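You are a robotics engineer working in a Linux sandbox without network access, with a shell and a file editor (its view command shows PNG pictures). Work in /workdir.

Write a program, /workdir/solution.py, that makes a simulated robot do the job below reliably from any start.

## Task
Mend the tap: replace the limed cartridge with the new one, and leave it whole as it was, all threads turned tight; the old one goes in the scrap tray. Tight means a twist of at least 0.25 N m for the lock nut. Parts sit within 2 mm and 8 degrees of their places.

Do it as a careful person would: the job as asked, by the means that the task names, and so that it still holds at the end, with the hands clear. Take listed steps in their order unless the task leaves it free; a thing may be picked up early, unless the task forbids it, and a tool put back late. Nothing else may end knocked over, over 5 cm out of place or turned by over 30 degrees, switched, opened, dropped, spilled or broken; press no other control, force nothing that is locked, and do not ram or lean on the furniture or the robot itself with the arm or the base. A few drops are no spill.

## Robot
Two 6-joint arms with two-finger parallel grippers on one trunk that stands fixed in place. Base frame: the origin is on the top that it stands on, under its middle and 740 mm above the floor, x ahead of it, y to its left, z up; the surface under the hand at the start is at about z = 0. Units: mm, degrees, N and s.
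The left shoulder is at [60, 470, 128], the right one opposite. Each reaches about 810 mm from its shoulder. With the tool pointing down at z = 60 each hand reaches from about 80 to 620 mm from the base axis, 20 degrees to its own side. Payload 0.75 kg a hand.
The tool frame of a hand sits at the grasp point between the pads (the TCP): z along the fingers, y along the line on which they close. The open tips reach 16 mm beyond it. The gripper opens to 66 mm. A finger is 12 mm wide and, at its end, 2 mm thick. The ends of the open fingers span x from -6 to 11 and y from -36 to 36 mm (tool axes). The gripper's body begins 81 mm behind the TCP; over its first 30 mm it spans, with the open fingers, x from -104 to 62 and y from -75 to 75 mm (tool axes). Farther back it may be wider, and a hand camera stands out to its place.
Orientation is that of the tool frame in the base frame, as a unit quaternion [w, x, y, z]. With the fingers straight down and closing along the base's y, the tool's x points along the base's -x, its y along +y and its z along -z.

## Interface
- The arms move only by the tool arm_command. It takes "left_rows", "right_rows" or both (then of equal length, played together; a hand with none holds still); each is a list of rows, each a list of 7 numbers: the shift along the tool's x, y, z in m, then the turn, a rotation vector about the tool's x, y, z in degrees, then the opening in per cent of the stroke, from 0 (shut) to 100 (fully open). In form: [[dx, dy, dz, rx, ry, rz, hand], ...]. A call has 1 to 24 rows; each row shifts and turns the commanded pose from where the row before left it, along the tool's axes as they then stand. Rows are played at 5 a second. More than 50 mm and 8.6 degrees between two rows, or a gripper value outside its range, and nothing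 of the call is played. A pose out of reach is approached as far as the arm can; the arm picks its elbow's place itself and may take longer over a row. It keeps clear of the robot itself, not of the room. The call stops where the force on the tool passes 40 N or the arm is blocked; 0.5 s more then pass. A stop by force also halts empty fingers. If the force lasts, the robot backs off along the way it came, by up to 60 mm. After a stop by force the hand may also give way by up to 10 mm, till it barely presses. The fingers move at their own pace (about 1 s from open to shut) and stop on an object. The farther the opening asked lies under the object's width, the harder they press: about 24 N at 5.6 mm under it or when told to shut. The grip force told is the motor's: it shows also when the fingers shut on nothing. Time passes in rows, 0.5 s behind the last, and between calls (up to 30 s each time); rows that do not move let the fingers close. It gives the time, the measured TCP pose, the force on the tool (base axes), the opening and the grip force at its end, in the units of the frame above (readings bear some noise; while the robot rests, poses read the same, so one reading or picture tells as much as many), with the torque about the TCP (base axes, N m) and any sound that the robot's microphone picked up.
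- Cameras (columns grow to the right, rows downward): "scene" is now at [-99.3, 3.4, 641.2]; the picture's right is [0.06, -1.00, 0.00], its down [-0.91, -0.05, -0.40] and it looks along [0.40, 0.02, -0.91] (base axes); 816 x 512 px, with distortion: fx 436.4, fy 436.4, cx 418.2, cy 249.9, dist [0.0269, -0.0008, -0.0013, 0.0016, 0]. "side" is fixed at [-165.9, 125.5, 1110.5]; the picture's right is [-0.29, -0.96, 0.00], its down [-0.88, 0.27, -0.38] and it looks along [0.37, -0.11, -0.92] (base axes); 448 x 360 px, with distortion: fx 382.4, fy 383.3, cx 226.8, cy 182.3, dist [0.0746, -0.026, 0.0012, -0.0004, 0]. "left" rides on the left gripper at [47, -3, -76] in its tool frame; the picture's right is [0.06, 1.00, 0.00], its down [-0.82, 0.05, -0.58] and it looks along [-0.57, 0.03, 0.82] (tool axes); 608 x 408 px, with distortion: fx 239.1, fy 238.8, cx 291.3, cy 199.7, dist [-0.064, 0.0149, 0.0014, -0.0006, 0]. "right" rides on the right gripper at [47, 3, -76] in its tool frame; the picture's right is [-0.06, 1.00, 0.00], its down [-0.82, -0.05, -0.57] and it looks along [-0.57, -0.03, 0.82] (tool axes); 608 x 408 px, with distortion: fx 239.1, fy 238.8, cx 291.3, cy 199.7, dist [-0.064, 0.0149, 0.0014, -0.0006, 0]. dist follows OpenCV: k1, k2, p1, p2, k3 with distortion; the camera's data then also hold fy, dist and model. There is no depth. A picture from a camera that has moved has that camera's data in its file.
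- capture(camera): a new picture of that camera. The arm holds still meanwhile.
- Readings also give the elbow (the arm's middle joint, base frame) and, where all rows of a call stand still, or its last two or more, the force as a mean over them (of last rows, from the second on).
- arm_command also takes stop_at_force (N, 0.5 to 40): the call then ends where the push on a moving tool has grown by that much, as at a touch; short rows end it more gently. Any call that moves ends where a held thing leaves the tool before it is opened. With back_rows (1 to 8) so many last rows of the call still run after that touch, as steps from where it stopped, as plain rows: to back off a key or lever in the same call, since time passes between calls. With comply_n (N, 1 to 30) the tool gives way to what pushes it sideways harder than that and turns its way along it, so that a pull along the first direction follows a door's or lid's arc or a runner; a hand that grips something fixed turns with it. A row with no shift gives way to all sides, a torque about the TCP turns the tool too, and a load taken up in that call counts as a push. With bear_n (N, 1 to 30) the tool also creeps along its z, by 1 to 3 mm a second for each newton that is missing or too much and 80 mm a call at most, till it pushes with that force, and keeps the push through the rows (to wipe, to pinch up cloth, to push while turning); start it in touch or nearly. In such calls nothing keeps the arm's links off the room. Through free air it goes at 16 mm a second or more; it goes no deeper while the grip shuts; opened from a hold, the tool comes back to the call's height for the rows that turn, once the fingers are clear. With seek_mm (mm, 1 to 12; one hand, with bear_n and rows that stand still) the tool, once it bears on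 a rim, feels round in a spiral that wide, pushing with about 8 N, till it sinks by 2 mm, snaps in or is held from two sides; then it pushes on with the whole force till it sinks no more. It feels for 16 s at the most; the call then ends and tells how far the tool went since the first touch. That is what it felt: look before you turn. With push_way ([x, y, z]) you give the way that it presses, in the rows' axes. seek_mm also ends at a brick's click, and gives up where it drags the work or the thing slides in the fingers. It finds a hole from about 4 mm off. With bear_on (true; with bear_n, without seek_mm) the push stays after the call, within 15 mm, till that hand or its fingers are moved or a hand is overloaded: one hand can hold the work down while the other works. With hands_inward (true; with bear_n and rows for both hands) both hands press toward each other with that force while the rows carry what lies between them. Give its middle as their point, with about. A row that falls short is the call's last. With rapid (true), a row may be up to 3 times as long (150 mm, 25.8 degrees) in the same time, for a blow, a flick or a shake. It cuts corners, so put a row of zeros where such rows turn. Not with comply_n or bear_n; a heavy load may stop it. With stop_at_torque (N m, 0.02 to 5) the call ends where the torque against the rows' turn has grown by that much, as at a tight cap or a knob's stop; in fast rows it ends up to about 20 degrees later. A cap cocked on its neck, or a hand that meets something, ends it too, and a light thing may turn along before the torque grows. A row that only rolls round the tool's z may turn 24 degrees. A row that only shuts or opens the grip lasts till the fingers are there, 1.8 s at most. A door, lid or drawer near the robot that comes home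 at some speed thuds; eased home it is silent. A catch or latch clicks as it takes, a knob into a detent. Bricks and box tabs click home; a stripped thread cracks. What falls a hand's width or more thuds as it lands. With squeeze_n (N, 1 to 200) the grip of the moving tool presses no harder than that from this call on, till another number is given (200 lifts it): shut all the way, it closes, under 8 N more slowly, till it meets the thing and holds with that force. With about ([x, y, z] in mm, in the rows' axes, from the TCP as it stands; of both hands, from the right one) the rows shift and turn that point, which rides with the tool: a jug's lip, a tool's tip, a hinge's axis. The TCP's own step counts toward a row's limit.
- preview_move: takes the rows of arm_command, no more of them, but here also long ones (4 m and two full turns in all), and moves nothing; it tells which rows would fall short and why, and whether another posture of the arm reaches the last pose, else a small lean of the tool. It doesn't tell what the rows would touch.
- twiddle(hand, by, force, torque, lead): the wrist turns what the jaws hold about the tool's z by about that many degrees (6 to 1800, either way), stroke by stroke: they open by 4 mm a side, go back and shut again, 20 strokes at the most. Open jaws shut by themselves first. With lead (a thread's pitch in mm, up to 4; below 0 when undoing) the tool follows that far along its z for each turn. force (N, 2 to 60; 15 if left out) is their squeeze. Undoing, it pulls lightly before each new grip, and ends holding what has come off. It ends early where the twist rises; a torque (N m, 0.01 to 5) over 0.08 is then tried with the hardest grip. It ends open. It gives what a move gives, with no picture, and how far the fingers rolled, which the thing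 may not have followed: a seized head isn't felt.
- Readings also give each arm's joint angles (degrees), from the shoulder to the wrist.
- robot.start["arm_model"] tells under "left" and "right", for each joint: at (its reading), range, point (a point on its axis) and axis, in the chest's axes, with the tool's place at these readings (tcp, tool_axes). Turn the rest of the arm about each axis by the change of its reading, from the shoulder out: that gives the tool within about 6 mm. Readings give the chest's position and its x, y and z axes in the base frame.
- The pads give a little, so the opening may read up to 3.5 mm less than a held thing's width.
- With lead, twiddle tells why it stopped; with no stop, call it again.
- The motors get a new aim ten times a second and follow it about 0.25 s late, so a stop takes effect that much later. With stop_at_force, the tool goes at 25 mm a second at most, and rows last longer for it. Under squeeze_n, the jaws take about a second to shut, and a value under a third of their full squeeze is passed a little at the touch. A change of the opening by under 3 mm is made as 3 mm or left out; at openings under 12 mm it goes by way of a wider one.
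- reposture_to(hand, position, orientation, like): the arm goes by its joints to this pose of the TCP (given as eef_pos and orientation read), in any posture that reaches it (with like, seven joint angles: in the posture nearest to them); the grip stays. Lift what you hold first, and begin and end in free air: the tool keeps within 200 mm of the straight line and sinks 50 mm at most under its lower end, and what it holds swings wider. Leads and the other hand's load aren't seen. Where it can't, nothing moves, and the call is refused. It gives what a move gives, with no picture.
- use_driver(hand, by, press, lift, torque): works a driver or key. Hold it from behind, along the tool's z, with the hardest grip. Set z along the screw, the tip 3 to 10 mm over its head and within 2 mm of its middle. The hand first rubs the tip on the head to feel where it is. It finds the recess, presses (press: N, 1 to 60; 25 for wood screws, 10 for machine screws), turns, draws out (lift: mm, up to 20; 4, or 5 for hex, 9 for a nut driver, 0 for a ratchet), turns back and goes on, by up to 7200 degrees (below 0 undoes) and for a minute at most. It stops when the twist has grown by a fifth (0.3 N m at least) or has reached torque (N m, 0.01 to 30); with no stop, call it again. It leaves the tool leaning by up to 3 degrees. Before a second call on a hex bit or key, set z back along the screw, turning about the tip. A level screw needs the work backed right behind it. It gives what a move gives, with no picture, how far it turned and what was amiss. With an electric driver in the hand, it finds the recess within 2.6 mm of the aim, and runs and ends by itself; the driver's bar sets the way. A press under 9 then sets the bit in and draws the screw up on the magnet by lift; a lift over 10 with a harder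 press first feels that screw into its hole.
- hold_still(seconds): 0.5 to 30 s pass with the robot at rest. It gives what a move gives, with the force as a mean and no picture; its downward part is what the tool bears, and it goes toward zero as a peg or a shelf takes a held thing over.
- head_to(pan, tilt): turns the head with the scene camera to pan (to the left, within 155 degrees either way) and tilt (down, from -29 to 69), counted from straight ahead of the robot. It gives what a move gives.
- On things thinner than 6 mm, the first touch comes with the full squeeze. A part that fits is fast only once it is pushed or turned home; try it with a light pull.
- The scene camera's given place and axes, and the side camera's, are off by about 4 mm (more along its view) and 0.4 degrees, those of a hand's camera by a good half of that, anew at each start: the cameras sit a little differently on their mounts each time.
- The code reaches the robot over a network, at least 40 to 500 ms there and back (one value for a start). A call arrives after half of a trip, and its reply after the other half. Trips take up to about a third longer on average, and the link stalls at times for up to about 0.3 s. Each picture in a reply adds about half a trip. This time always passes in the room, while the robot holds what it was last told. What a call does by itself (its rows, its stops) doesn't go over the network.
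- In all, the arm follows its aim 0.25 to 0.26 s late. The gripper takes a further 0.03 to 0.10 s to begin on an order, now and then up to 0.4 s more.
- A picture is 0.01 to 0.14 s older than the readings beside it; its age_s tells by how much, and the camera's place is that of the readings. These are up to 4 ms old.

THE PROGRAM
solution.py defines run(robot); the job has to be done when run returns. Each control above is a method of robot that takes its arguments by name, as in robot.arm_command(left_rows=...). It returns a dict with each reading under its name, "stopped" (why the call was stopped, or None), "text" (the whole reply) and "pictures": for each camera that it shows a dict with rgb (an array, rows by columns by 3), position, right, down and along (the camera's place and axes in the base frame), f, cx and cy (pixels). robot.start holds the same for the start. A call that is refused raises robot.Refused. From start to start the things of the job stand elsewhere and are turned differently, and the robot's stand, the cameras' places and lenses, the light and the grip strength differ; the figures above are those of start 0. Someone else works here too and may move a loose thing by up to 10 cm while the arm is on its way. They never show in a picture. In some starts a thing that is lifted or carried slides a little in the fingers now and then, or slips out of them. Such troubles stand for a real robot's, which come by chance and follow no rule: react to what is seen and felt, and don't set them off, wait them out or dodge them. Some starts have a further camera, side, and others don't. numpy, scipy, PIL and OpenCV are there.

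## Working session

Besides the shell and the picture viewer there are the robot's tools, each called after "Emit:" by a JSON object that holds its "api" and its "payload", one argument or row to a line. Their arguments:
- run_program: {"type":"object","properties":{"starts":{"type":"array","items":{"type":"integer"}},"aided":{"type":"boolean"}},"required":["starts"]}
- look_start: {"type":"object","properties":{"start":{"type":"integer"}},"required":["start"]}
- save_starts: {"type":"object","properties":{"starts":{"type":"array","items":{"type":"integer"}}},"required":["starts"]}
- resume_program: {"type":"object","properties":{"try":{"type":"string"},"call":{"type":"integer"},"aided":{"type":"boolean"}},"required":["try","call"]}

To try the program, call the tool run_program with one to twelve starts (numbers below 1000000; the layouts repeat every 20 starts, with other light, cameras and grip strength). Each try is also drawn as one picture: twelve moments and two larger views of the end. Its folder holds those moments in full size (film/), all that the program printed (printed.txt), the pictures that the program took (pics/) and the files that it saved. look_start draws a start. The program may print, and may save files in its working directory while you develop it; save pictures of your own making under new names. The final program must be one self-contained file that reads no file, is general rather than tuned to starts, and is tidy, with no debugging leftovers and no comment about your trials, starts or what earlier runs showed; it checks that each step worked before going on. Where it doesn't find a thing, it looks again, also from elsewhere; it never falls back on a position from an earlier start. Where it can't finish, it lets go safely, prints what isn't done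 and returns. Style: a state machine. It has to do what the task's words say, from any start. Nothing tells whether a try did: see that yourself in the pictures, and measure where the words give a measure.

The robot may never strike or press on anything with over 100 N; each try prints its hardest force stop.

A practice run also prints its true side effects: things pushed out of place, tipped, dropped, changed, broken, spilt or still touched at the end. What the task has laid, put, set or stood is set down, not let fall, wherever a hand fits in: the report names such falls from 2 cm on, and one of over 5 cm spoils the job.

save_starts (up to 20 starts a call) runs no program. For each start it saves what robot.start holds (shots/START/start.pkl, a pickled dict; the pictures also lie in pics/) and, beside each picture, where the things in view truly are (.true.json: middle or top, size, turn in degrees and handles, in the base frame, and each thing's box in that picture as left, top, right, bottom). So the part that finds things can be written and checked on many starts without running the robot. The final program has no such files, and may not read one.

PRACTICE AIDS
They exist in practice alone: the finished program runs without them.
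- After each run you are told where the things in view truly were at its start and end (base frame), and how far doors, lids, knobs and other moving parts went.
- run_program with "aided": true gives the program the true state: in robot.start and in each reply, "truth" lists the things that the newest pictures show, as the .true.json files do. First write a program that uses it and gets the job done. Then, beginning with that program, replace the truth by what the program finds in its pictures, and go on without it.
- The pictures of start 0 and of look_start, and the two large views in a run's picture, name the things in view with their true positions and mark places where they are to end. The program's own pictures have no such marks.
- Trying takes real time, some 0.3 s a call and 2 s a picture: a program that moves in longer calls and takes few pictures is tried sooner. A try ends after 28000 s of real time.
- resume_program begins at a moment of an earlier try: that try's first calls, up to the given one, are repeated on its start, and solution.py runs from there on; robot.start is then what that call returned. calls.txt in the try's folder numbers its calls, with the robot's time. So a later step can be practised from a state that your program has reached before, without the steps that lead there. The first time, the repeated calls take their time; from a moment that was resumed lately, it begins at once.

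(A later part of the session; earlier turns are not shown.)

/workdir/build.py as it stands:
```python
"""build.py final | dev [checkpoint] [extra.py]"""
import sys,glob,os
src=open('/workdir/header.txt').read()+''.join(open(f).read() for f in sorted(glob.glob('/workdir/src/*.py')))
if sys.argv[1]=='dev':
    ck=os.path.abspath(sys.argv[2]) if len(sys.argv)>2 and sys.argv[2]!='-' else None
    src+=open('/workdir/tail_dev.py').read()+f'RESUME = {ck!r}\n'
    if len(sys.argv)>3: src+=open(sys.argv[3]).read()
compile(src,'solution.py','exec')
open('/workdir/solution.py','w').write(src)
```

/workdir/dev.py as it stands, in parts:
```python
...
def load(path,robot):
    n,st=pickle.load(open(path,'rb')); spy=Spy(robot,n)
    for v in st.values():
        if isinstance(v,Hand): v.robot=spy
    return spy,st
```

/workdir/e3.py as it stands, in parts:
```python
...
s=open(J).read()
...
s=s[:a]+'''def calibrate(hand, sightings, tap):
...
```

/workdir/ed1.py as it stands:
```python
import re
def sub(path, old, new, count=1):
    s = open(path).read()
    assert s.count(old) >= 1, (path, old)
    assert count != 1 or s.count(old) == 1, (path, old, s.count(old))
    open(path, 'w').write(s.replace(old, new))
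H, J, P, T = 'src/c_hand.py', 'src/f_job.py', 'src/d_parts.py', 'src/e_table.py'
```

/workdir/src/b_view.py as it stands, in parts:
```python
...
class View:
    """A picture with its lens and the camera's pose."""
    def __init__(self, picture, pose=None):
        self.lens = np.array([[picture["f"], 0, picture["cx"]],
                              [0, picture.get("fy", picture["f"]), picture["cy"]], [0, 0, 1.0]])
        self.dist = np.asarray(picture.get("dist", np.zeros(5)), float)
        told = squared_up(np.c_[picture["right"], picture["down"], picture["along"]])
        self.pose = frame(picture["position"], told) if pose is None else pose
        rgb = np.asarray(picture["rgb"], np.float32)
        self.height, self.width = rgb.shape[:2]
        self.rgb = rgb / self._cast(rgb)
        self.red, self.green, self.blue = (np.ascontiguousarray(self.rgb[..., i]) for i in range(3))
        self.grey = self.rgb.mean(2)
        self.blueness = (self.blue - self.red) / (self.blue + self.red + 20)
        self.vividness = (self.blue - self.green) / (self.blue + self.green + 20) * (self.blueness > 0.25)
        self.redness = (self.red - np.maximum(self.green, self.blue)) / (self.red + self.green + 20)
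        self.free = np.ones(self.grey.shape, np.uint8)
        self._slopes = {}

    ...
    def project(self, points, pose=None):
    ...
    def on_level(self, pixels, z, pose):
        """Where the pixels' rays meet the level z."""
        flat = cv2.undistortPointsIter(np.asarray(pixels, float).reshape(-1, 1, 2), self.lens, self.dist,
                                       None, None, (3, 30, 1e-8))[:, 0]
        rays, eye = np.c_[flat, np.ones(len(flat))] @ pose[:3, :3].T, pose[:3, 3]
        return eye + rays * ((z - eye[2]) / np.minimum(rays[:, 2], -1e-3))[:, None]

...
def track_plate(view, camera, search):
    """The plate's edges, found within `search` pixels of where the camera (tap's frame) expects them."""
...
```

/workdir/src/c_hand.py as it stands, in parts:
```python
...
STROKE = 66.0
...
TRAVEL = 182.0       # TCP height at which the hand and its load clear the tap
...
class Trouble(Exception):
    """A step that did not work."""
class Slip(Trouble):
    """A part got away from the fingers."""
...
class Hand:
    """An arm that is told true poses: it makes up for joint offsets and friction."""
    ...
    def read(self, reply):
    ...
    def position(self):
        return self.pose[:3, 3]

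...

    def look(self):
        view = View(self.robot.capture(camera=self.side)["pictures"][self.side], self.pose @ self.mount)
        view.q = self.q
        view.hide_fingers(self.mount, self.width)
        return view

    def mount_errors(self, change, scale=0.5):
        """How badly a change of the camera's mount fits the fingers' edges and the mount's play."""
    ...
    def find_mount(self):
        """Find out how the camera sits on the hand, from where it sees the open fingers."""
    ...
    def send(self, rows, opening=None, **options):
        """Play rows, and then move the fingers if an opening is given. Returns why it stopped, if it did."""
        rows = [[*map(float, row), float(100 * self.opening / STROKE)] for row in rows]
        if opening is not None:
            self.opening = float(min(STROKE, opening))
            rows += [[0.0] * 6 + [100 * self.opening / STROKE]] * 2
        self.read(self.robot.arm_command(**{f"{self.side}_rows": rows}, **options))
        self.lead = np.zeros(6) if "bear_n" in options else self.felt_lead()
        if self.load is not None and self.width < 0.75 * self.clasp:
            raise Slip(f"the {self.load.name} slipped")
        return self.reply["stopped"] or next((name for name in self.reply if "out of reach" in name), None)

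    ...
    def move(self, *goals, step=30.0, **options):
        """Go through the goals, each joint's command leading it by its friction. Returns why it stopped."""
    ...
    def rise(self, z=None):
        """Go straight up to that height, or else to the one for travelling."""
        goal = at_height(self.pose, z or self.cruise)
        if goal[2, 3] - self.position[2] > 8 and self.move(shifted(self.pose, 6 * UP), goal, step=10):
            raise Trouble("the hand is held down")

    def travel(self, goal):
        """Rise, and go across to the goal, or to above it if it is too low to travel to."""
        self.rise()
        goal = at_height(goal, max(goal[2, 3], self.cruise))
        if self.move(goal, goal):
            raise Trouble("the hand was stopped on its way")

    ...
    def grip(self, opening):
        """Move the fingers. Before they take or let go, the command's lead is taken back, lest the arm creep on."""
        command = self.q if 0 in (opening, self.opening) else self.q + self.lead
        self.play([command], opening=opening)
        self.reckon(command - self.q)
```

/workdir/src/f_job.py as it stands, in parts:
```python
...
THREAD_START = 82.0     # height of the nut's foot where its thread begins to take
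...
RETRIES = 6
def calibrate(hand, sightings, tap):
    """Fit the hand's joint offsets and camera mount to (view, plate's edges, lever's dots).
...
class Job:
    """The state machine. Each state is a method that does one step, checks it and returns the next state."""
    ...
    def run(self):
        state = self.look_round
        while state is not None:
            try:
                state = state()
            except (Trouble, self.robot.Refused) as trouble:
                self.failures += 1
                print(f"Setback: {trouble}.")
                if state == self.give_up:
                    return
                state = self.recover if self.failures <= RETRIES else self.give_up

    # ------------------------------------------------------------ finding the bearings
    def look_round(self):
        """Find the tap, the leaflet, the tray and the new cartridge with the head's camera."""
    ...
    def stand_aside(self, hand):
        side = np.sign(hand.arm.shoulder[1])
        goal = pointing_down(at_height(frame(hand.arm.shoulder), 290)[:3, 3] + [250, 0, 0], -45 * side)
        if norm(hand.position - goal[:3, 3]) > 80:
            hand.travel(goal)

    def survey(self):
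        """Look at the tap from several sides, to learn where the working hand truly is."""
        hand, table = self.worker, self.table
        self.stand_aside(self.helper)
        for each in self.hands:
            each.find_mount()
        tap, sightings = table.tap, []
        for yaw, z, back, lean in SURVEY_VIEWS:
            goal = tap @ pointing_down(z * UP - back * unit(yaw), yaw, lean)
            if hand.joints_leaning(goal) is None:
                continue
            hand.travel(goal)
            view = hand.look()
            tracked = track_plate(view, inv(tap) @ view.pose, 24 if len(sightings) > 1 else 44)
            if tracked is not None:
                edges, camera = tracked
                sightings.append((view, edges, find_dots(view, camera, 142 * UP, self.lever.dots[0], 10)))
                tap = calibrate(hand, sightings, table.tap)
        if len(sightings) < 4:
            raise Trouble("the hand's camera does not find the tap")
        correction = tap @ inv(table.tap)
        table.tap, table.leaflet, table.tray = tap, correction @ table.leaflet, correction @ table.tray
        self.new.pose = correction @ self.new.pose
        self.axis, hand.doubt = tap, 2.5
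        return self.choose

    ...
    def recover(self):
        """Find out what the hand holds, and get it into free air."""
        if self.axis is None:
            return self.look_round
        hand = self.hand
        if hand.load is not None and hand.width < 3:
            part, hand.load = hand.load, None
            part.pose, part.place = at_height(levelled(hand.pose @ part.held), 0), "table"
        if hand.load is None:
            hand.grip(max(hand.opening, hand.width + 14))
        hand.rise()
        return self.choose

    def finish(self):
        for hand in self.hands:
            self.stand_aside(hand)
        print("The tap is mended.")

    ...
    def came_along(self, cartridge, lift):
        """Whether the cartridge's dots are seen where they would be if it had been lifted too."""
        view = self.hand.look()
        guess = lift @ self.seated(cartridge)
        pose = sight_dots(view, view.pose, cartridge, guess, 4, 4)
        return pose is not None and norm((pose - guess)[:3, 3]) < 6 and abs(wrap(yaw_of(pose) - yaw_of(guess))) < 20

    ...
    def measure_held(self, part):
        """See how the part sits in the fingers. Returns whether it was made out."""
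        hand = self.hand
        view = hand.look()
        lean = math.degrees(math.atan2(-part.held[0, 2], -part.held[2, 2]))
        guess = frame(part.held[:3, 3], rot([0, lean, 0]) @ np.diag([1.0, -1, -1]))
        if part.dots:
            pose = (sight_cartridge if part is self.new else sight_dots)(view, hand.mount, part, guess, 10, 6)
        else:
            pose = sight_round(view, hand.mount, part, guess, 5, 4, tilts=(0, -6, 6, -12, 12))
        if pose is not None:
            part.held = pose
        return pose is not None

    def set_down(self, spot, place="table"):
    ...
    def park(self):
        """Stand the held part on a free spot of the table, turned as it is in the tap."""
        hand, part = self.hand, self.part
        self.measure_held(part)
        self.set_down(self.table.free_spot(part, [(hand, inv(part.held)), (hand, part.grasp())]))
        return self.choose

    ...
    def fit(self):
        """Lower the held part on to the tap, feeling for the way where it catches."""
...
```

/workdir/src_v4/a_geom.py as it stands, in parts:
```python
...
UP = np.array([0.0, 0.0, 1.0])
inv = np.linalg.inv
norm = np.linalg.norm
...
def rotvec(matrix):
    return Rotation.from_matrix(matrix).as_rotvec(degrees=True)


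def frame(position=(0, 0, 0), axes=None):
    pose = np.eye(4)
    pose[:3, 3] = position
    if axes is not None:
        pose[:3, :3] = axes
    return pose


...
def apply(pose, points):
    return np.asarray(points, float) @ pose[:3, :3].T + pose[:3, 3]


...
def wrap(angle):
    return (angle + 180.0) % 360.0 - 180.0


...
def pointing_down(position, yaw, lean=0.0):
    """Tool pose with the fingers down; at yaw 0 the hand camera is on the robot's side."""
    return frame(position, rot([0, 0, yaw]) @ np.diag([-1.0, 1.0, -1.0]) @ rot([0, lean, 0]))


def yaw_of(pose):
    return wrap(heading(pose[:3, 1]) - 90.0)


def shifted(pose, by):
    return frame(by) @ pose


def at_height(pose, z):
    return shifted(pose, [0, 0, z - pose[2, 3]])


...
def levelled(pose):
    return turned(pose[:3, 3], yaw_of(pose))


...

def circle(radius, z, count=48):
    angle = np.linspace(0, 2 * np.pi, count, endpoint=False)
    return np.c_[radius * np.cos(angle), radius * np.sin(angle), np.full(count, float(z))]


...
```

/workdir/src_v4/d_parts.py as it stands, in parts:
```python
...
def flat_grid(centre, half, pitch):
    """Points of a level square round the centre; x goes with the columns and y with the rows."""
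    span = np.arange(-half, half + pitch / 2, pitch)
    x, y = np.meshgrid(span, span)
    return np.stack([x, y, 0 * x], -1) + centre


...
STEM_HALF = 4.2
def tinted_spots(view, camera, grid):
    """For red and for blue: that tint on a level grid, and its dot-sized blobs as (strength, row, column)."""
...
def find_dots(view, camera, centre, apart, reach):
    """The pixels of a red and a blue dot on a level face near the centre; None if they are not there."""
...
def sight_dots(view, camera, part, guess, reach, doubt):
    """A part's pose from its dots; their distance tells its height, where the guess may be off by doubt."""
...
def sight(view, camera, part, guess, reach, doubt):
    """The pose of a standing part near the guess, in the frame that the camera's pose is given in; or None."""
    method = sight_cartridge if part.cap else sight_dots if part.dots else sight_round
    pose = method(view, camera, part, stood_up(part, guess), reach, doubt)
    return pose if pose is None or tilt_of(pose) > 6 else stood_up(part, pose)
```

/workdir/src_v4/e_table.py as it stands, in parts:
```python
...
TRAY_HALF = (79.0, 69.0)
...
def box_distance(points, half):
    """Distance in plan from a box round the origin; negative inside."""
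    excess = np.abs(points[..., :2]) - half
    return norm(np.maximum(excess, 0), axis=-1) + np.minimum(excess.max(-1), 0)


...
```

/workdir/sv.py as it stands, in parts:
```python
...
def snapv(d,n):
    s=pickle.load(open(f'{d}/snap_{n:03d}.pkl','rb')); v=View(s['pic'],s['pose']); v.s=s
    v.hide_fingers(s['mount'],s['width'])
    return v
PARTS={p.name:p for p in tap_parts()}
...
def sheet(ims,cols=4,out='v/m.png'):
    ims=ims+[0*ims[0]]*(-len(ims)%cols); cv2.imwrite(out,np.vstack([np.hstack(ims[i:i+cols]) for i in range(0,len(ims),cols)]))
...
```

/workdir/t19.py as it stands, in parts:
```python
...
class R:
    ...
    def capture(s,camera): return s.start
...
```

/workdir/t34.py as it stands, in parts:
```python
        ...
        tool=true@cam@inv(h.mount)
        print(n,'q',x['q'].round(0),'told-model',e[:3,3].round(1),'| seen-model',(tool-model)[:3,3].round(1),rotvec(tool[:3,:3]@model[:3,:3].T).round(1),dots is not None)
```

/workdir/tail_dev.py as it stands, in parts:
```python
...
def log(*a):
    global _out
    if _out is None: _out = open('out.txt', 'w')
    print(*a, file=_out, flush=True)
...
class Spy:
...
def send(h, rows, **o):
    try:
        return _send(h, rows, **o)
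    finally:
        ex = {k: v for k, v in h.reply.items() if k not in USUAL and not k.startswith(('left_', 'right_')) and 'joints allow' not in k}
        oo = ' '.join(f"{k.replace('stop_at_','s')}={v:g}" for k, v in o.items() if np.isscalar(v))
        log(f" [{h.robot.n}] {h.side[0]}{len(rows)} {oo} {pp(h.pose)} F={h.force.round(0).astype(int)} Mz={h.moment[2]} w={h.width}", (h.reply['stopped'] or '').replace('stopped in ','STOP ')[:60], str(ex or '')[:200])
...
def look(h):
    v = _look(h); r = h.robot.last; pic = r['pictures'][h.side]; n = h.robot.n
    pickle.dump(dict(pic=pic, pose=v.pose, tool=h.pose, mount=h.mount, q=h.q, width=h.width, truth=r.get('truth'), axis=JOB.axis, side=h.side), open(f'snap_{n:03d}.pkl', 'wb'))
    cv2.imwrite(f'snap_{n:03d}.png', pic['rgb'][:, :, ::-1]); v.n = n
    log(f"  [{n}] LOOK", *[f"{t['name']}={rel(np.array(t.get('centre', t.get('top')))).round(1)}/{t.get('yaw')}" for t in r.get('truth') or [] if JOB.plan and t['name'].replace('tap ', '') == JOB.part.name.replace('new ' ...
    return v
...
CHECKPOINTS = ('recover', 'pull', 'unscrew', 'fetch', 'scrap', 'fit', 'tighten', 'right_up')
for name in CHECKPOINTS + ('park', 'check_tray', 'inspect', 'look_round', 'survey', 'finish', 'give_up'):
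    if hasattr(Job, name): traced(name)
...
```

```bash
cd /workdir && sed -i "s/'told-model',e\[:3,3\].round(1)/'model',model[:3,3].round(1),'seen',tool[:3,3].round(1),'rms',round(float(np.sqrt(np.mean(edge_errors(v,cam,ed)**2))),2)/" t34.py && python3 t34.py 046_start11 044_start11 046_start4| sed 's/  */ /g'; python3 - <<'EOF'
import pickle
st=pickle.load(open('/workdir/shots/11/start.pkl','rb')); m=st['arm_model']['left']
for k,v in m.items(): print(k,v)
EOF
```

```text
runs/046_start11 tap0 [341.7 8.9 0. ] true [338. 20. 0.]
7 q [ 59. 49. 17. 0. 114. 58.] model [342.1 8.7 196.9] seen [340.8 20.6 182.6] rms 0.32 | seen-model [ -1.3 11.9 -14.3] [4.2 0.9 1.2] False
9 q [60. 17. 74. -4. 71. 15.] model [321.2 38.7 203.9] seen [327.6 45.2 200. ] rms 0.25 | seen-model [ 6.4 6.5 -3.8] [-0.8 -0.4 -0.5] True
11 q [ 58. 47. 20. -0. 109. -33.] model [355.4 4.7 205.6] seen [357.3 11.4 194.4] rms 0.37 | seen-model [ 1.8 6.7 -11.3] [4.7 1. 0.9] True
13 q [ 47. 35. 45. 17. 95. -86.] model [378. 41.7 199. ] seen [379.6 42.3 189.9] rms 1.8 | seen-model [ 1.6 0.6 -9. ] [2.8 0.1 1.5] True
15 q [ 65. 35. 40. -7. 101. -119.] model [305.9 4.8 223.1] seen [317.2 9.8 224.8] rms 0.33 | seen-model [11.3 5. 1.8] [2. 0.8 0.7] False
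17 q [ 58. 34. 49. 2. 94. -123.] model [336.1 21.7 180. ] seen [341.4 25.5 179.3] rms 0.32 | seen-model [ 5.2 3.8 -0.6] [ 2.7 -0.3 0.3] True
runs/044_start11 tap0 [341.7 8.9 0. ] true [338. 20. 0.]
7 q [ 59. 51. 14. -0. 115. 58.] model [342.2 8.2 196.5] seen [345.5 21.4 194.7] rms 0.29 | seen-model [ 3.4 13.2 -1.8] [0.5 0.3 1.3] False
9 q [62. 17. 77. -4. 72. 17.] model [301.8 41.4 183.8] seen [305.3 46.3 184.7] rms 0.98 | seen-model [3.5 4.9 0.9] [ 2.1 -0.8 0.9] True
11 q [ 58. 41. 35. 2. 103. -32.] model [336.3 11.6 190.4] seen [340.9 16.1 193.1] rms 0.37 | seen-model [4.6 4.5 2.7] [ 1.8 -0.3 0.4] True
13 q [ 47. 34. 50. 17. 94. -86.] model [372.5 50. 185.8] seen [375.7 55.1 184.8] rms 0.26 | seen-model [ 3.2 5.1 -1. ] [ 2.8 -0.2 -0.3] False
15 q [ 62. 33. 44. -3. 98. -120.] model [312.6 14.2 212.2] seen [339.3 38.6 210. ] rms 0.61 | seen-model [26.8 24.4 -2.2] [-2.9 5.2 0.4] True
17 q [ 58. 38. 41. 2. 99. -122.] model [337.6 16.1 189. ] seen [342.9 19.6 188.8] rms 0.33 | seen-model [ 5.3 3.5 -0.2] [ 2.6 -0.3 0.4] True
runs/046_start4 tap0 [340.8 25. 0. ] true [338. 20. 0.]
7 q [ 58. 39. 37. -0. 105. 58.] model [337.9 25.2 196.9] seen [341.9 20. 193.6] rms 0.75 | seen-model [ 4.1 -5.2 -3.4] [ 1.3 -0.5 -3.5] True
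9 q [60. 14. 80. -3. 71. 19.] model [312.6 59.1 188.1] seen [312.6 54.4 189.8] rms 0.29 | seen-model [ 0. -4.6 1.7] [ 2. -4.4 -4.1] True
11 q [ 57. 37. 41. 4. 102. -29.] model [337.9 26.8 194.4] seen [338.8 21. 192.4] rms 0.22 | seen-model [ 0.9 -5.8 -2. ] [ 1.2 -3.8 -3.6] True
13 q [ 45. 34. 50. 19. 97. -84.] model [375.6 60.2 189.6] seen [380.5 63.2 181.7] rms 0.29 | seen-model [ 4.8 3. -8. ] [-0.6 -2.7 -3.2] True
15 q [ 61. 34. 42. -1. 102. -116.] model [314.4 22.4 218.8] seen [315.3 17.6 217.8] rms 0.56 | seen-model [ 0.9 -4.8 -1. ] [ 0.5 -3.7 -3.4] True
17 q [ 56. 40. 37. 4. 104. -119.] model [339.7 25.6 189.5] seen [325.5 -9.9 180.5] rms 0.3 | seen-model [-14.2 -35.5 -9. ] [ 9.6 -8. -3.4] False
at [59.64, 9.99, 0.0, 63.58, 0.06, 107.57, 59.43]
range [[-175.0, 175.0], [-104.0, 70.0], [0.0, 0.0], [2.0, 178.0], [-175.0, 175.0], [-105.0, 126.0], [-175.0, 175.0]]
point [[60.0, 470.0, -48.0], [60.0, 470.0, 0.0], [60.0, 470.0, 0.0], [116.0, 374.5, 285.2], [212.9, 209.0, 341.7], [261.4, 126.2, 370.0], [260.3, 128.0, 265.3]]
axis [[0.0, 0.0, -1.0], [0.8628, 0.5055, 0.0], [0.0, 0.0, 0.0], [0.8628, 0.5055, 0.0], [-0.4848, 0.8276, -0.2828], [0.863, 0.5052, -0.0009], [0.0109, -0.0168, 0.9998]]
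slides [False, False, False, False, False, False, False]
tcp [259.3, 129.6, 170.3]
tool_axes [[-0.9999, 0.0031, 0.0102], [0.0032, 0.9999, 0.0167], [-0.0101, 0.0167, -0.9998]]
```

```bash
cd /workdir && python3 - <<'EOF'
from sv import *
ims=[]
for d,n in (('046_start11',7),('044_start11',7),('046_start11',11),('044_start11',11),('046_start11',17),('044_start11',17)):
    v=snapv('runs/'+d,n); im=(255*(np.clip(v.rgb,0,255)/255)**.75).astype(np.uint8)[:,:,::-1].copy()
    cv2.putText(im,f'{d} {n}',(5,20),0,.6,(0,255,255),2); ims.append(im); print(d,n,v.s['pic']['position'],v.s['pic']['along'],v.s['pic']['f'])
sheet([ims[i] for i in (0,2,4,1,3,5)],3)
EOF
```

```text
046_start11 7 [295.8   5.4 272.2] [ 0.57  0.04 -0.82] 239.1
044_start11 7 [296.4   4.8 273. ] [ 0.57  0.03 -0.82] 239.1
046_start11 11 [351.1  55.7 277.9] [ 0.06 -0.62 -0.78] 239.1
044_start11 11 [336.3  60.7 264.9] [ 0.01 -0.6  -0.8 ] 239.1
046_start11 17 [383.8  28.9 255.2] [-0.57 -0.08 -0.81] 239.1
044_start11 17 [385.5  22.  264.2] [-0.58 -0.07 -0.81] 239.1
```

View /workdir/v/m.png

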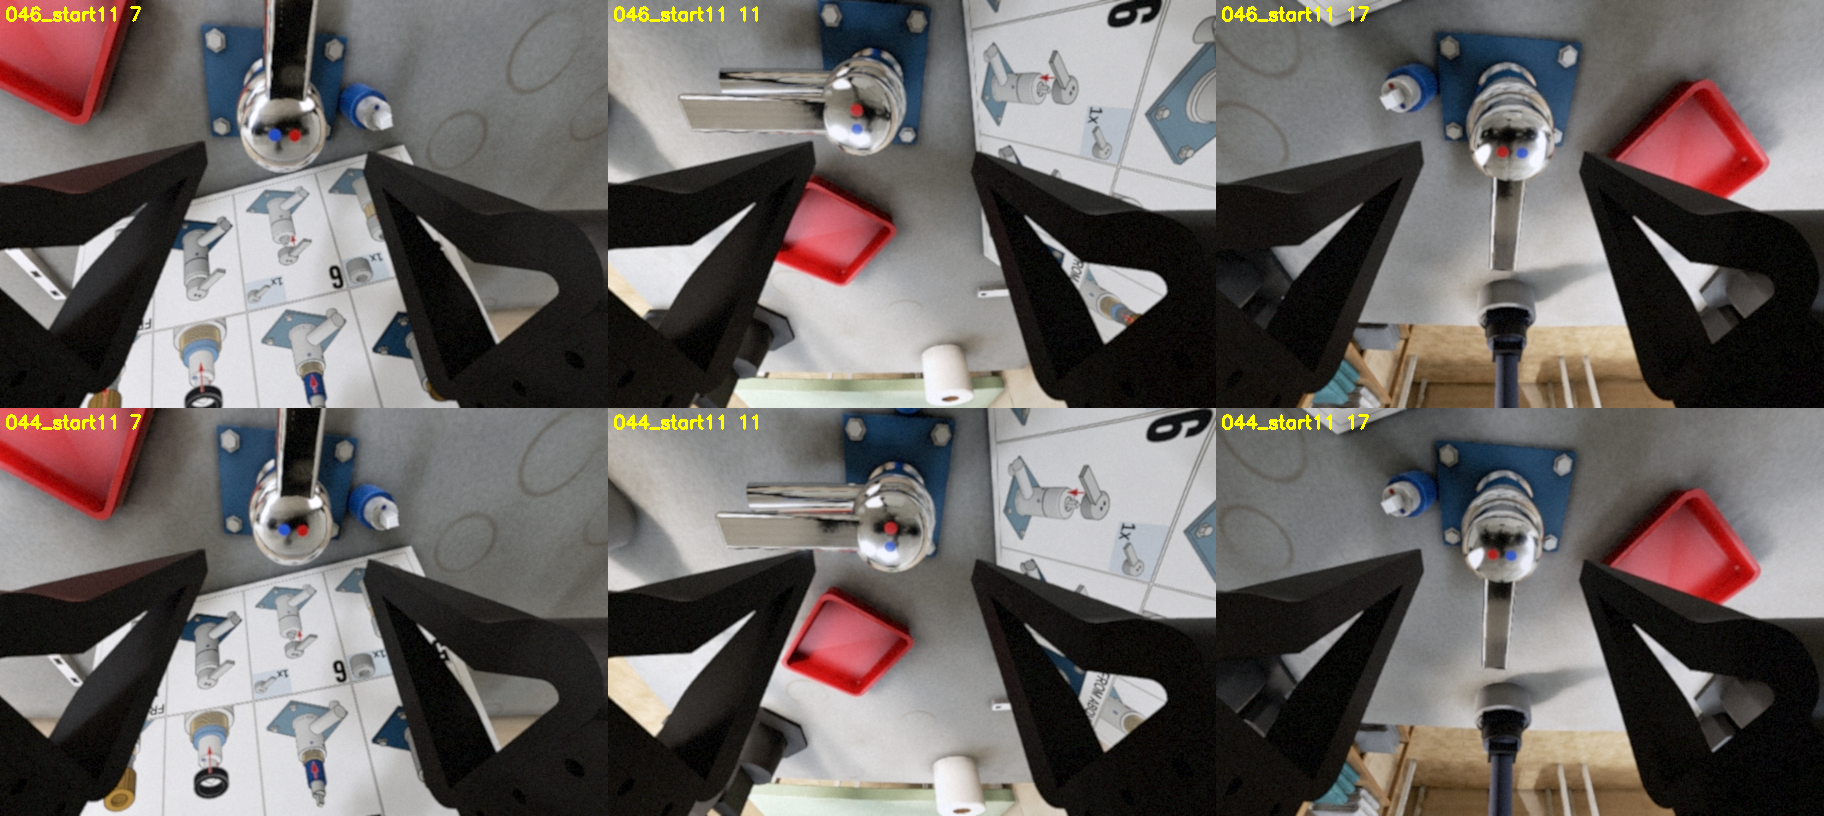

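```bash
cd /workdir && cat > x_hyst.py <<'EOF'
def run(robot):
    global JOB
    import sys, types
    if __name__ not in sys.modules or not hasattr(sys.modules[__name__], 'Job'):
        m = types.ModuleType(__name__); m.__dict__.update(globals()); sys.modules[__name__] = m
    JOB = job = Job(Spy(robot)); job.look_round(); h = job.worker
    job.stand_aside(job.helper); h.find_mount(); tap = job.table.tap
    def see(tag):
        v = h.look(); t = track_plate(v, inv(tap) @ v.pose, 44)
        d = None if t is None else find_dots(v, t[1], 142 * UP, 9.75, 25)
        if d is not None:
            p = v.on_level(d, 142.2, inv(tap) @ v.pose); s = norm(p[0] - p[1])
            log('SEE', tag, h.q.round(1), h.position.round(1), 'dots at', p.mean(0)[:2].round(1), 'dz', round(((inv(tap) @ v.pose)[2, 3] - 142.2) * (9.75 / s - 1), 1), 'plate', (t[1] - inv(tap) @ v.pose)[:3, 3].round(1))
        else: log('SEE', tag, None)
    for z in (200, 170):
        g = tap @ pointing_down(z * UP, 0)
        h.move(g, g); see('first')
        for i in range(2):
            h.send([[0]*6]*2); see('wait')
        for name, by in (('up', [0, 0, 60]), ('near', [-30, 60, 10]), ('left', [50, 30, 5]), ('right', [-50, -30, 5])):
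            h.move(shifted(g, by)); h.move(g, g); see(name)
EOF
sed -i 's/spy_on(.calibrate., .*/spy_on("calibrate", lambda f, a, k, r: f"{len(a[1])} {r[0]:.2f} {pp(r[3], True)} off={r[1]}")/' tail_dev.py; python3 build.py dev - x_hyst.py
```

```text
(no output)
```

Emit:
{"api": "run_program", "payload": {
  "starts": [11],
  "aided": true
}}

```text
start 11: the program ran to its end; ended at 41 s after 39 calls; force stops 0; side effects: none; picture: runs/047_start11/film.png
truly, at the start (base frame, mm): cartridge middle [344.0, 105.0, 40.0], turned -157.0 degrees; dome cover middle [338.0, 20.0, 95.0], turned -90.0 degrees; tap lever middle [304.0, 20.0, 132.0], turned -90.0 degrees; scrap tray top [277.0, -183.0, 4.0], turned -122.0 degrees; scrap tray middle [277.0, -183.0, 15.0], turned -122.0 degrees; leaflet middle [545.0, 4.0, 133.0], turned -72.0 degrees
truly, at the end (base frame, mm): cartridge middle [344.0, 105.0, 40.0], turned -157.0 degrees; dome cover middle [338.0, 20.0, 95.0], turned -90.0 degrees; tap lever middle [304.0, 20.0, 132.0], turned -90.0 degrees; scrap tray top [277.0, -183.0, 4.0], turned -122.0 degrees; leaflet middle [545.0, 4.0, 133.0], turned -72.0 degrees; scrap tray middle [277.0, -183.0, 15.0], turned -122.0 degrees; toilet roll middle [518.0, -600.0, 49.0], turned -11.0 degrees; airer arm middle [598.0, -320.0, 6.0], turned 6.0 degrees
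```

```bash
cd /workdir && grep -a 'SEE' runs/047_start11/out.txt | sed 's/  */ /g'
```

```text
SEE first None
SEE wait None
SEE wait None
SEE up None
SEE near None
SEE left None
SEE right None
SEE first None
SEE wait None
SEE wait None
SEE up None
SEE near None
SEE left None
SEE right None
```

```bash
cd /workdir && cat > t35.py <<'EOF'
from sv import *
import sys
d='runs/047_start11'; fs=sorted(glob.glob(d+'/snap_*.pkl'))[1:]
true=frame([338,20,0])
L=[(d,int(f[-7:-4])) for f in fs]+[('runs/046_start11',7),('runs/044_start11',7)]
for d,n in L:
    v=snapv(d,n); cam0=inv(true)@v.pose; t=track_plate(v,cam0,44)
    grid=flat_grid(142.2*UP,25,0.25); tints,(r,b)=tinted_spots(v,cam0,grid)
    def cen(t,s):
        m=grid[max(s)[1:]]; near=norm(grid-m,axis=2)<3; w=np.clip(t-0.4*t[near].max(),0,9)*near; return (grid*w[...,None]).sum((0,1))/w.sum()
    R,B=cen(tints[0],r),cen(tints[1],b)
    print(d[5:],n,v.s['q'].round(1),'cam',cam0[:3,3].round(1),'dots',((R+B)/2)[:2].round(1),'apart',norm(R-B).round(2),'plate',None if t is None else (v.on_level(v.project([0,0,0.],t[1]),0,cam0)[0,:2].round(1),(t[1]-cam0)[2,3].round(1)))
EOF
python3 t35.py | sed 's/  */ /g;s/array//g;s/np.float64//'
```

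```text
047_start11 5 [ 58.5 50.2 16.1 0. 114.5 58.1] cam [-41.3 -12.4 269.7] dots [ 4.5 -11.8] apart 11.05 plate (([ 5.4, -24.2]), (-12.1))
047_start11 7 [ 58.5 50.2 15.7 0.1 114.6 58.1] cam [-41.2 -12.4 271.1] dots [-1.8 -9. ] apart 9.87 plate (([ -1.8, -15.6]), (-1.9))
047_start11 9 [ 58.5 50.3 15.6 0.1 114.6 58.1] cam [-41. -12.4 271. ] dots [-1.7 -9. ] apart 9.85 plate (([ -1.7, -15.5]), (-1.5))
047_start11 12 [ 58.5 47.3 20. -0. 112.1 58.3] cam [-42.3 -10.3 277.6] dots [-3.3 -7.8] apart 9.78 plate (([ -3. , -14.4]), (-1.1))
047_start11 15 [ 58.6 49.3 16.9 -0. 114.2 58.3] cam [-42.2 -11.2 274.1] dots [-1.6 -8.8] apart 9.85 plate (([ -1.2, -16.2]), (-3.3))
047_start11 18 [ 58.9 49.2 15.8 -0.1 113.8 58.2] cam [-44.7 -13.3 279.6] dots [-1.7 -9.4] apart 9.61 plate (([ -1.5, -16.3]), (-3.2))
047_start11 21 [ 58.1 47.7 19.6 0.3 112.3 58.3] cam [-39.2 -9.4 276. ] dots [-1.7 -8.6] apart 10.1 plate (([ -1.3, -16.4]), (-3.8))
047_start11 23 [ 58.5 42.6 35.9 0.3 101.2 58.2] cam [-41. -12.5 242.4] dots [-5.6 -4.6] apart 9.82 plate (([ -5.7, -11.1]), (1.3))
047_start11 25 [ 58.5 42.6 36.4 0.2 101.1 58.2] cam [-41.5 -12.2 240.4] dots [-4.9 -4.9] apart 9.95 plate (([ -5. , -12.2]), (-0.9))
047_start11 27 [ 58.5 42.5 36.5 0.2 101.1 58.2] cam [-41.7 -12.1 240.6] dots [-5. -4.8] apart 10.05 plate (([ -4.8, -11.6]), (-0.3))
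047_start11 30 [ 58.7 42.8 35.6 0.1 101.5 58.4] cam [-42.6 -13.6 242.4] dots [-5. -4.8] apart 9.93 plate (([ -4.8, -11.8]), (-0.0))
047_start11 33 [ 58.5 42.4 35.4 -0.2 102.2 58.2] cam [-41.9 -10.7 247.2] dots [-5. -4.9] apart 9.78 plate (([ -5.1, -12. ]), (-0.0))
047_start11 36 [ 59. 43.1 35.8 0. 101.6 58.4] cam [-45. -15.1 238.1] dots [-5. -4.7] apart 9.92 plate (([ -5.1, -11.7]), (0.2))
047_start11 39 [ 58.2 42.8 36.1 0. 101.6 58.3] cam [-38.5 -10.4 239.8] dots [-4.7 -4.4] apart 9.96 plate (([ -4.7, -11.2]), (-0.5))
046_start11 7 [ 58.6 49.4 17.4 0. 113.7 58.1] cam [-41.5 -12.2 271.1] dots [ 5.8 -12.3] apart 10.99 plate (([ 6.7, -26.1]), (-13.9))
044_start11 7 [ 58.6 51. 14.3 -0. 115.3 58.1] cam [-41.4 -13. 270.6] dots [-2.3 -8.5] apart 9.79 plate (([ -2.1, -14.9]), (-1.7))
```

```bash
cd /workdir && cat > e4.py <<'EOF'
from ed1 import *
sub(H, '''    def look(self):
        view = View(self.robot.capture(camera=self.side)["pictures"][self.side], self.pose @ self.mount)
''', '''    def look(self):
        """A picture from the hand's camera, taken when the arm has come to rest."""
        command = self.q + self.lead
        self.read(self.robot.hold_still(seconds=1.0))
        self.lead = command - self.q
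        view = View(self.robot.capture(camera=self.side)["pictures"][self.side], self.pose @ self.mount)
''')
sub(H, '''        if self.load is not None and self.width < 0.75 * self.clasp:
            raise Slip(f"the {self.load.name} slipped")
        return self.reply["stopped"] or''', '''        stopped = self.reply["stopped"]
        if self.load is not None and (self.width < 0.85 * self.clasp or "left the tool" in str(stopped)):
            raise Slip(f"the {self.load.name} slipped")
        return stopped or''')
sub(J, '''                state = self.recover if self.failures <= RETRIES else self.give_up
''', '''                if isinstance(trouble, Slip):
                    state = self.after_slip
                else:
                    state = self.recover if self.failures <= RETRIES else self.give_up
''')
sub(J, '''        tap, sightings = table.tap, []
''', '''        tap, sightings, hand.offsets = table.tap, [], np.zeros(6)
''')
sub(J, '''                tap = calibrate(hand, sightings, table.tap)
        if len(sightings) < 4:
            raise Trouble("the hand's camera does not find the tap")
''', '''                error, hand.offsets, hand.mount, tap = calibrate(hand, sightings, table.tap)
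        if len(sightings) < 4:
            raise Trouble("the hand's camera does not find the tap")
        if error > 1.0 and len(sightings) > 4:
            fits = [calibrate(hand, some, table.tap) for some in itertools.combinations(sightings, len(sightings) - 1)]
            error, hand.offsets, hand.mount, tap = min(fits, key=lambda fit: fit[0])
        if error > 1.2 + 0.4 * self.failures:
            raise Trouble("the views of the tap do not agree")
''')
sub(J, '''        """Find out what the hand holds, and get it into free air."""
        if self.axis is None:
            return self.look_round
        hand = self.hand
        if hand.load is not None and hand.width < 3:
            part, hand.load = hand.load, None
            part.pose, part.place = at_height(levelled(hand.pose @ part.held), 0), "table"
        if hand.load is None:
            hand.grip(max(hand.opening, hand.width + 14))
        hand.rise()
        return self.choose
''', '''        """Get the hand into free air."""
        if self.axis is None:
            return self.look_round
        hand = self.hand
        if hand.load is None:
            hand.grip(max(hand.opening, hand.width + 14))
        hand.rise()
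        return self.choose

    def after_slip(self):
        """A cartridge may still hang by its stem; else the part has come down below the hand."""
        hand = self.hand
        part, hand.load = hand.load, None
        hand.grip(0)
        if part.cap and abs(hand.width - 2 * STEM_HALF) < 4:
            part.place, part.held[2, 3] = "hand", part.height + 4
            hand.load, hand.clasp = part, hand.width
            return self.recover
        part.place, part.pose = "table", at_height(levelled(hand.pose @ part.held), 0)
        place = part.pose[:3, 3]
        hand.grip(max(hand.width + 14, part.width + 6))
        hand.rise(max(hand.position[2] + 10, TRAVEL + 15))
        if norm(place - self.axis[:3, 3]) < 25:
            return self.search_tap
        if part is self.old and box_distance(apply(inv(self.table.tray), place), TRAY_HALF) < -30:
            part.place = "tray"
            return self.check_tray
        return self.choose

    def search_tap(self):
        """A round part falls back round the stem. The lever or a cartridge may be down, caught higher up, or off."""
        hand, part = self.hand, self.part
        pose = self.axis @ frame((THREAD_START + 4 if part is self.nut else part.seat) * UP)
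        if part.dots:
            hand.grip(STROKE)
            hand.travel(self.table.tap @ pointing_down((TRAVEL + 15) * UP, 180))
            view = hand.look()
            caught = sight(view, view.pose, part, self.axis @ frame((part.catch - 4) * UP), 25 if part.cap else 5, 4)
            pose = sight_dots(view, view.pose, part, pose, 4, 3) if caught is None else caught
        if pose is not None:
            part.place, part.pose = "loose on the tap", pose
        return self.choose
''')
sub(J, '''            hand.rise()
            raise Trouble(f"the {part.name} does not go on")''', '''            hand.rise()
            if self.failures:
                self.park()
            raise Trouble(f"the {part.name} does not go on")''')
sub(J, '''        if pose is not None:
            part.held = pose
        return pose is not None
''', '''        if pose is None or abs(apply(pose, part.grip * UP)[1]) > 4 or norm((pose - part.held)[:2, 0]) > 0.6:
            return False
        part.held = pose
        return True
''')
EOF
python3 e4.py; grep -n "def measure_held" -A18 src/f_job.py; python3 - <<'EOF'
import os; os.chdir('/workdir')
from sv import *
P=PARTS
for s,pn in ((9,'limed cartridge'),(1,'lever'),(13,'lever'),(2,'lever'),(12,'limed cartridge'),(7,'limed cartridge')):
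    d=f'runs/046_start{s}'; n=int(sorted(glob.glob(d+'/snap_*.pkl'))[-2][-7:-4]); v=snapv(d,n); ax=v.s['axis']; p=P[pn]
    a=sight(v,v.pose,p,ax@frame((p.catch-4)*UP),25 if p.cap else 5,4); b=sight_dots(v,v.pose,p,ax@frame(p.seat*UP),4,3)
    f=lambda T: None if T is None else ((inv(ax)@T)[:3,3].round(1),np.degrees(T[:2,2]).round(0),round(yaw_of(T)))
    print(s,pn,f(a),getattr(sight_cartridge,'info',''),f(b))
EOF
```

```text
456:    def measure_held(self, part):
457-        """See how the part sits in the fingers. Returns whether it was made out."""
458-        hand = self.hand
459-        view = hand.look()
460-        lean = math.degrees(math.atan2(-part.held[0, 2], -part.held[2, 2]))
461-        guess = frame(part.held[:3, 3], rot([0, lean, 0]) @ np.diag([1.0, -1, -1]))
462-        if part.dots:
463-            pose = (sight_cartridge if part is self.new else sight_dots)(view, hand.mount, part, guess, 10, 6)
464-        else:
465-            pose = sight_round(view, hand.mount, part, guess, 5, 4, tilts=(0, -6, 6, -12, 12))
466-        if pose is None or abs(apply(pose, part.grip * UP)[1]) > 4 or norm((pose - part.held)[:2, 0]) > 0.6:
467-            return False
468-        part.held = pose
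469-        return True
470-
471-    def set_down(self, spot, place="table"):
472-        """Stand the held part on a spot, and let go."""
473-        hand = self.hand
474-        part = hand.load
9 limed cartridge (array([ 3.3,  1.4, 83.4]), array([-15.,  -8.]), -6) (1.24,) None
1 lever None (1.24,) (array([ -2.2,  -0. , 112.5]), array([0., 0.]), 0)
13 lever None (1.24,) None
2 lever None (1.24,) None
12 limed cartridge (array([14.9,  3.7, 76.1]), array([-6., -4.]), 121) (1.02,) None
7 limed cartridge (array([14.8,  1.6, 92. ]), array([0., 0.]), -31) (0.97,) (array([ 0.2,  0.4, 53.6]), array([0., 0.]), 0)
```

```bash
cd /workdir && cat > e5.py <<'EOF'
from ed1 import *
sub(J, '''        if pose is None or abs(apply(pose, part.grip * UP)[1]) > 4 or norm((pose - part.held)[:2, 0]) > 0.6:
            return False
''', '''        if pose is None or abs(apply(pose, part.grip * UP)[1]) > 4 or (part.dots and turn_between(pose, part.held) > 35):
            return False
''')
sub('src/a_geom.py', '''def circle(''', '''def turn_between(pose, other):
    return norm(rotvec(pose[:3, :3].T @ other[:3, :3]))


def circle(''')
s=open(J).read()
a=s.index('    def search_tap('); b=s.index('    def finish(')
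s=s[:a]+'''    def search_tap(self):
        """A round part falls back round the stem. The lever or a cartridge may be down, caught higher up, or off."""
        hand, part = self.hand, self.part
        poses = [self.axis @ frame((THREAD_START + 4 if part is self.nut else part.seat) * UP)]
        if part.dots:
            hand.grip(STROKE)
            hand.travel(self.table.tap @ pointing_down((TRAVEL + 15) * UP, 180))
            view = hand.look()
            poses = [sight_dots(view, view.pose, part, poses[0], 4, 3),
                     sight(view, view.pose, part, self.axis @ frame((part.catch - 4) * UP), 25 if part.cap else 5, 4)]
        for pose in poses:
            if pose is not None and norm((pose - self.axis)[:2, 3]) < 7 and turn_between(pose, self.axis) < 35:
                part.place, part.pose = "loose on the tap", pose
                break
        return self.choose

'''+s[b:]
open(J,'w').write(s)
sub(J, '''abs(wrap(yaw_of(pose) - yaw_of(guess))) < 20''', '''turn_between(pose, guess) < 20''')
EOF
python3 e5.py
cat > x_sab.py <<'EOF'
# saboteur: lets parts go now and then at a low height, to practise the recovery
import random
SAB = dict(rng=None, armed=None, count={})
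_close = Job.close_on
def close_on(job, part, pose):
    _close(job, part, pose)
    if SAB['rng'] is None: SAB['rng'] = random.Random(int(job.axis[0, 3] * 1000) + SEED)
    rng = SAB['rng']; SAB['armed'] = None
    caller = traceback.extract_stack()[-2].name
    if caller == 'regrip_nut': return
    key = (part.name, job.plan[0][1])
    if SAB['count'].get(key, 0) == 0 and rng.random() < CHANCE:
        when = rng.choice(['up', 'down'])
        if part is job.lever and job.plan[0][1] == 'tap': when = 'up'
        if part is job.old and when == 'down' and not LYING: when = 'up'
        SAB['armed'] = (part, when, job.hand.position[2], rng.uniform(15, 24) if when == 'up' else rng.uniform(18, 30)); SAB['count'][key] = 1
Job.close_on = close_on
_move = Hand.move
def move(h, *goals, **o):
    a = SAB['armed']
    if a and h.load is a[0]:
        part, when, z0, d = a; g = goals[-1]; stop = None
        if when == 'up' and g[2, 3] > z0 + d - 3 and part.name == 'lever' and z0 > 100: stop = z0 + 13
        elif when == 'up' and g[2, 3] > z0 + d - 3: stop = z0 + d
        if when == 'down' and g[2, 3] < h.position[2] - 5:
            floor = part.catch if norm((g - JOB.axis)[:2, 3]) < 20 else 0
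            if (g @ part.held)[2, 3] < floor + d: stop = g[2, 3] + floor + d - (g @ part.held)[2, 3]
        if stop is not None:
            SAB['armed'] = None
            _move(h, at_height(g, stop), step=8)
            log('!! SABOTAGE', part.name, when, round(d))
            w = 100 * min(66, h.width + 4) / 66
            h.robot.arm_command(**{f'{h.side}_rows': [[0] * 6 + [w], [0] * 7]})
            h.read(h.robot.last)
            if h.width > 0.85 * h.clasp: log('!! caught again', h.width)
            else: raise Slip('sabotage')
    return _move(h, *goals, **o)
Hand.move = move
CHANCE, SEED, LYING = 0.45, 0, False
EOF
sed -i "s/'park', 'check_tray'/'park', 'after_slip', 'search_tap', 'check_tray'/" tail_dev.py; python3 build.py dev - x_sab.py
```

```text
(no output)
```

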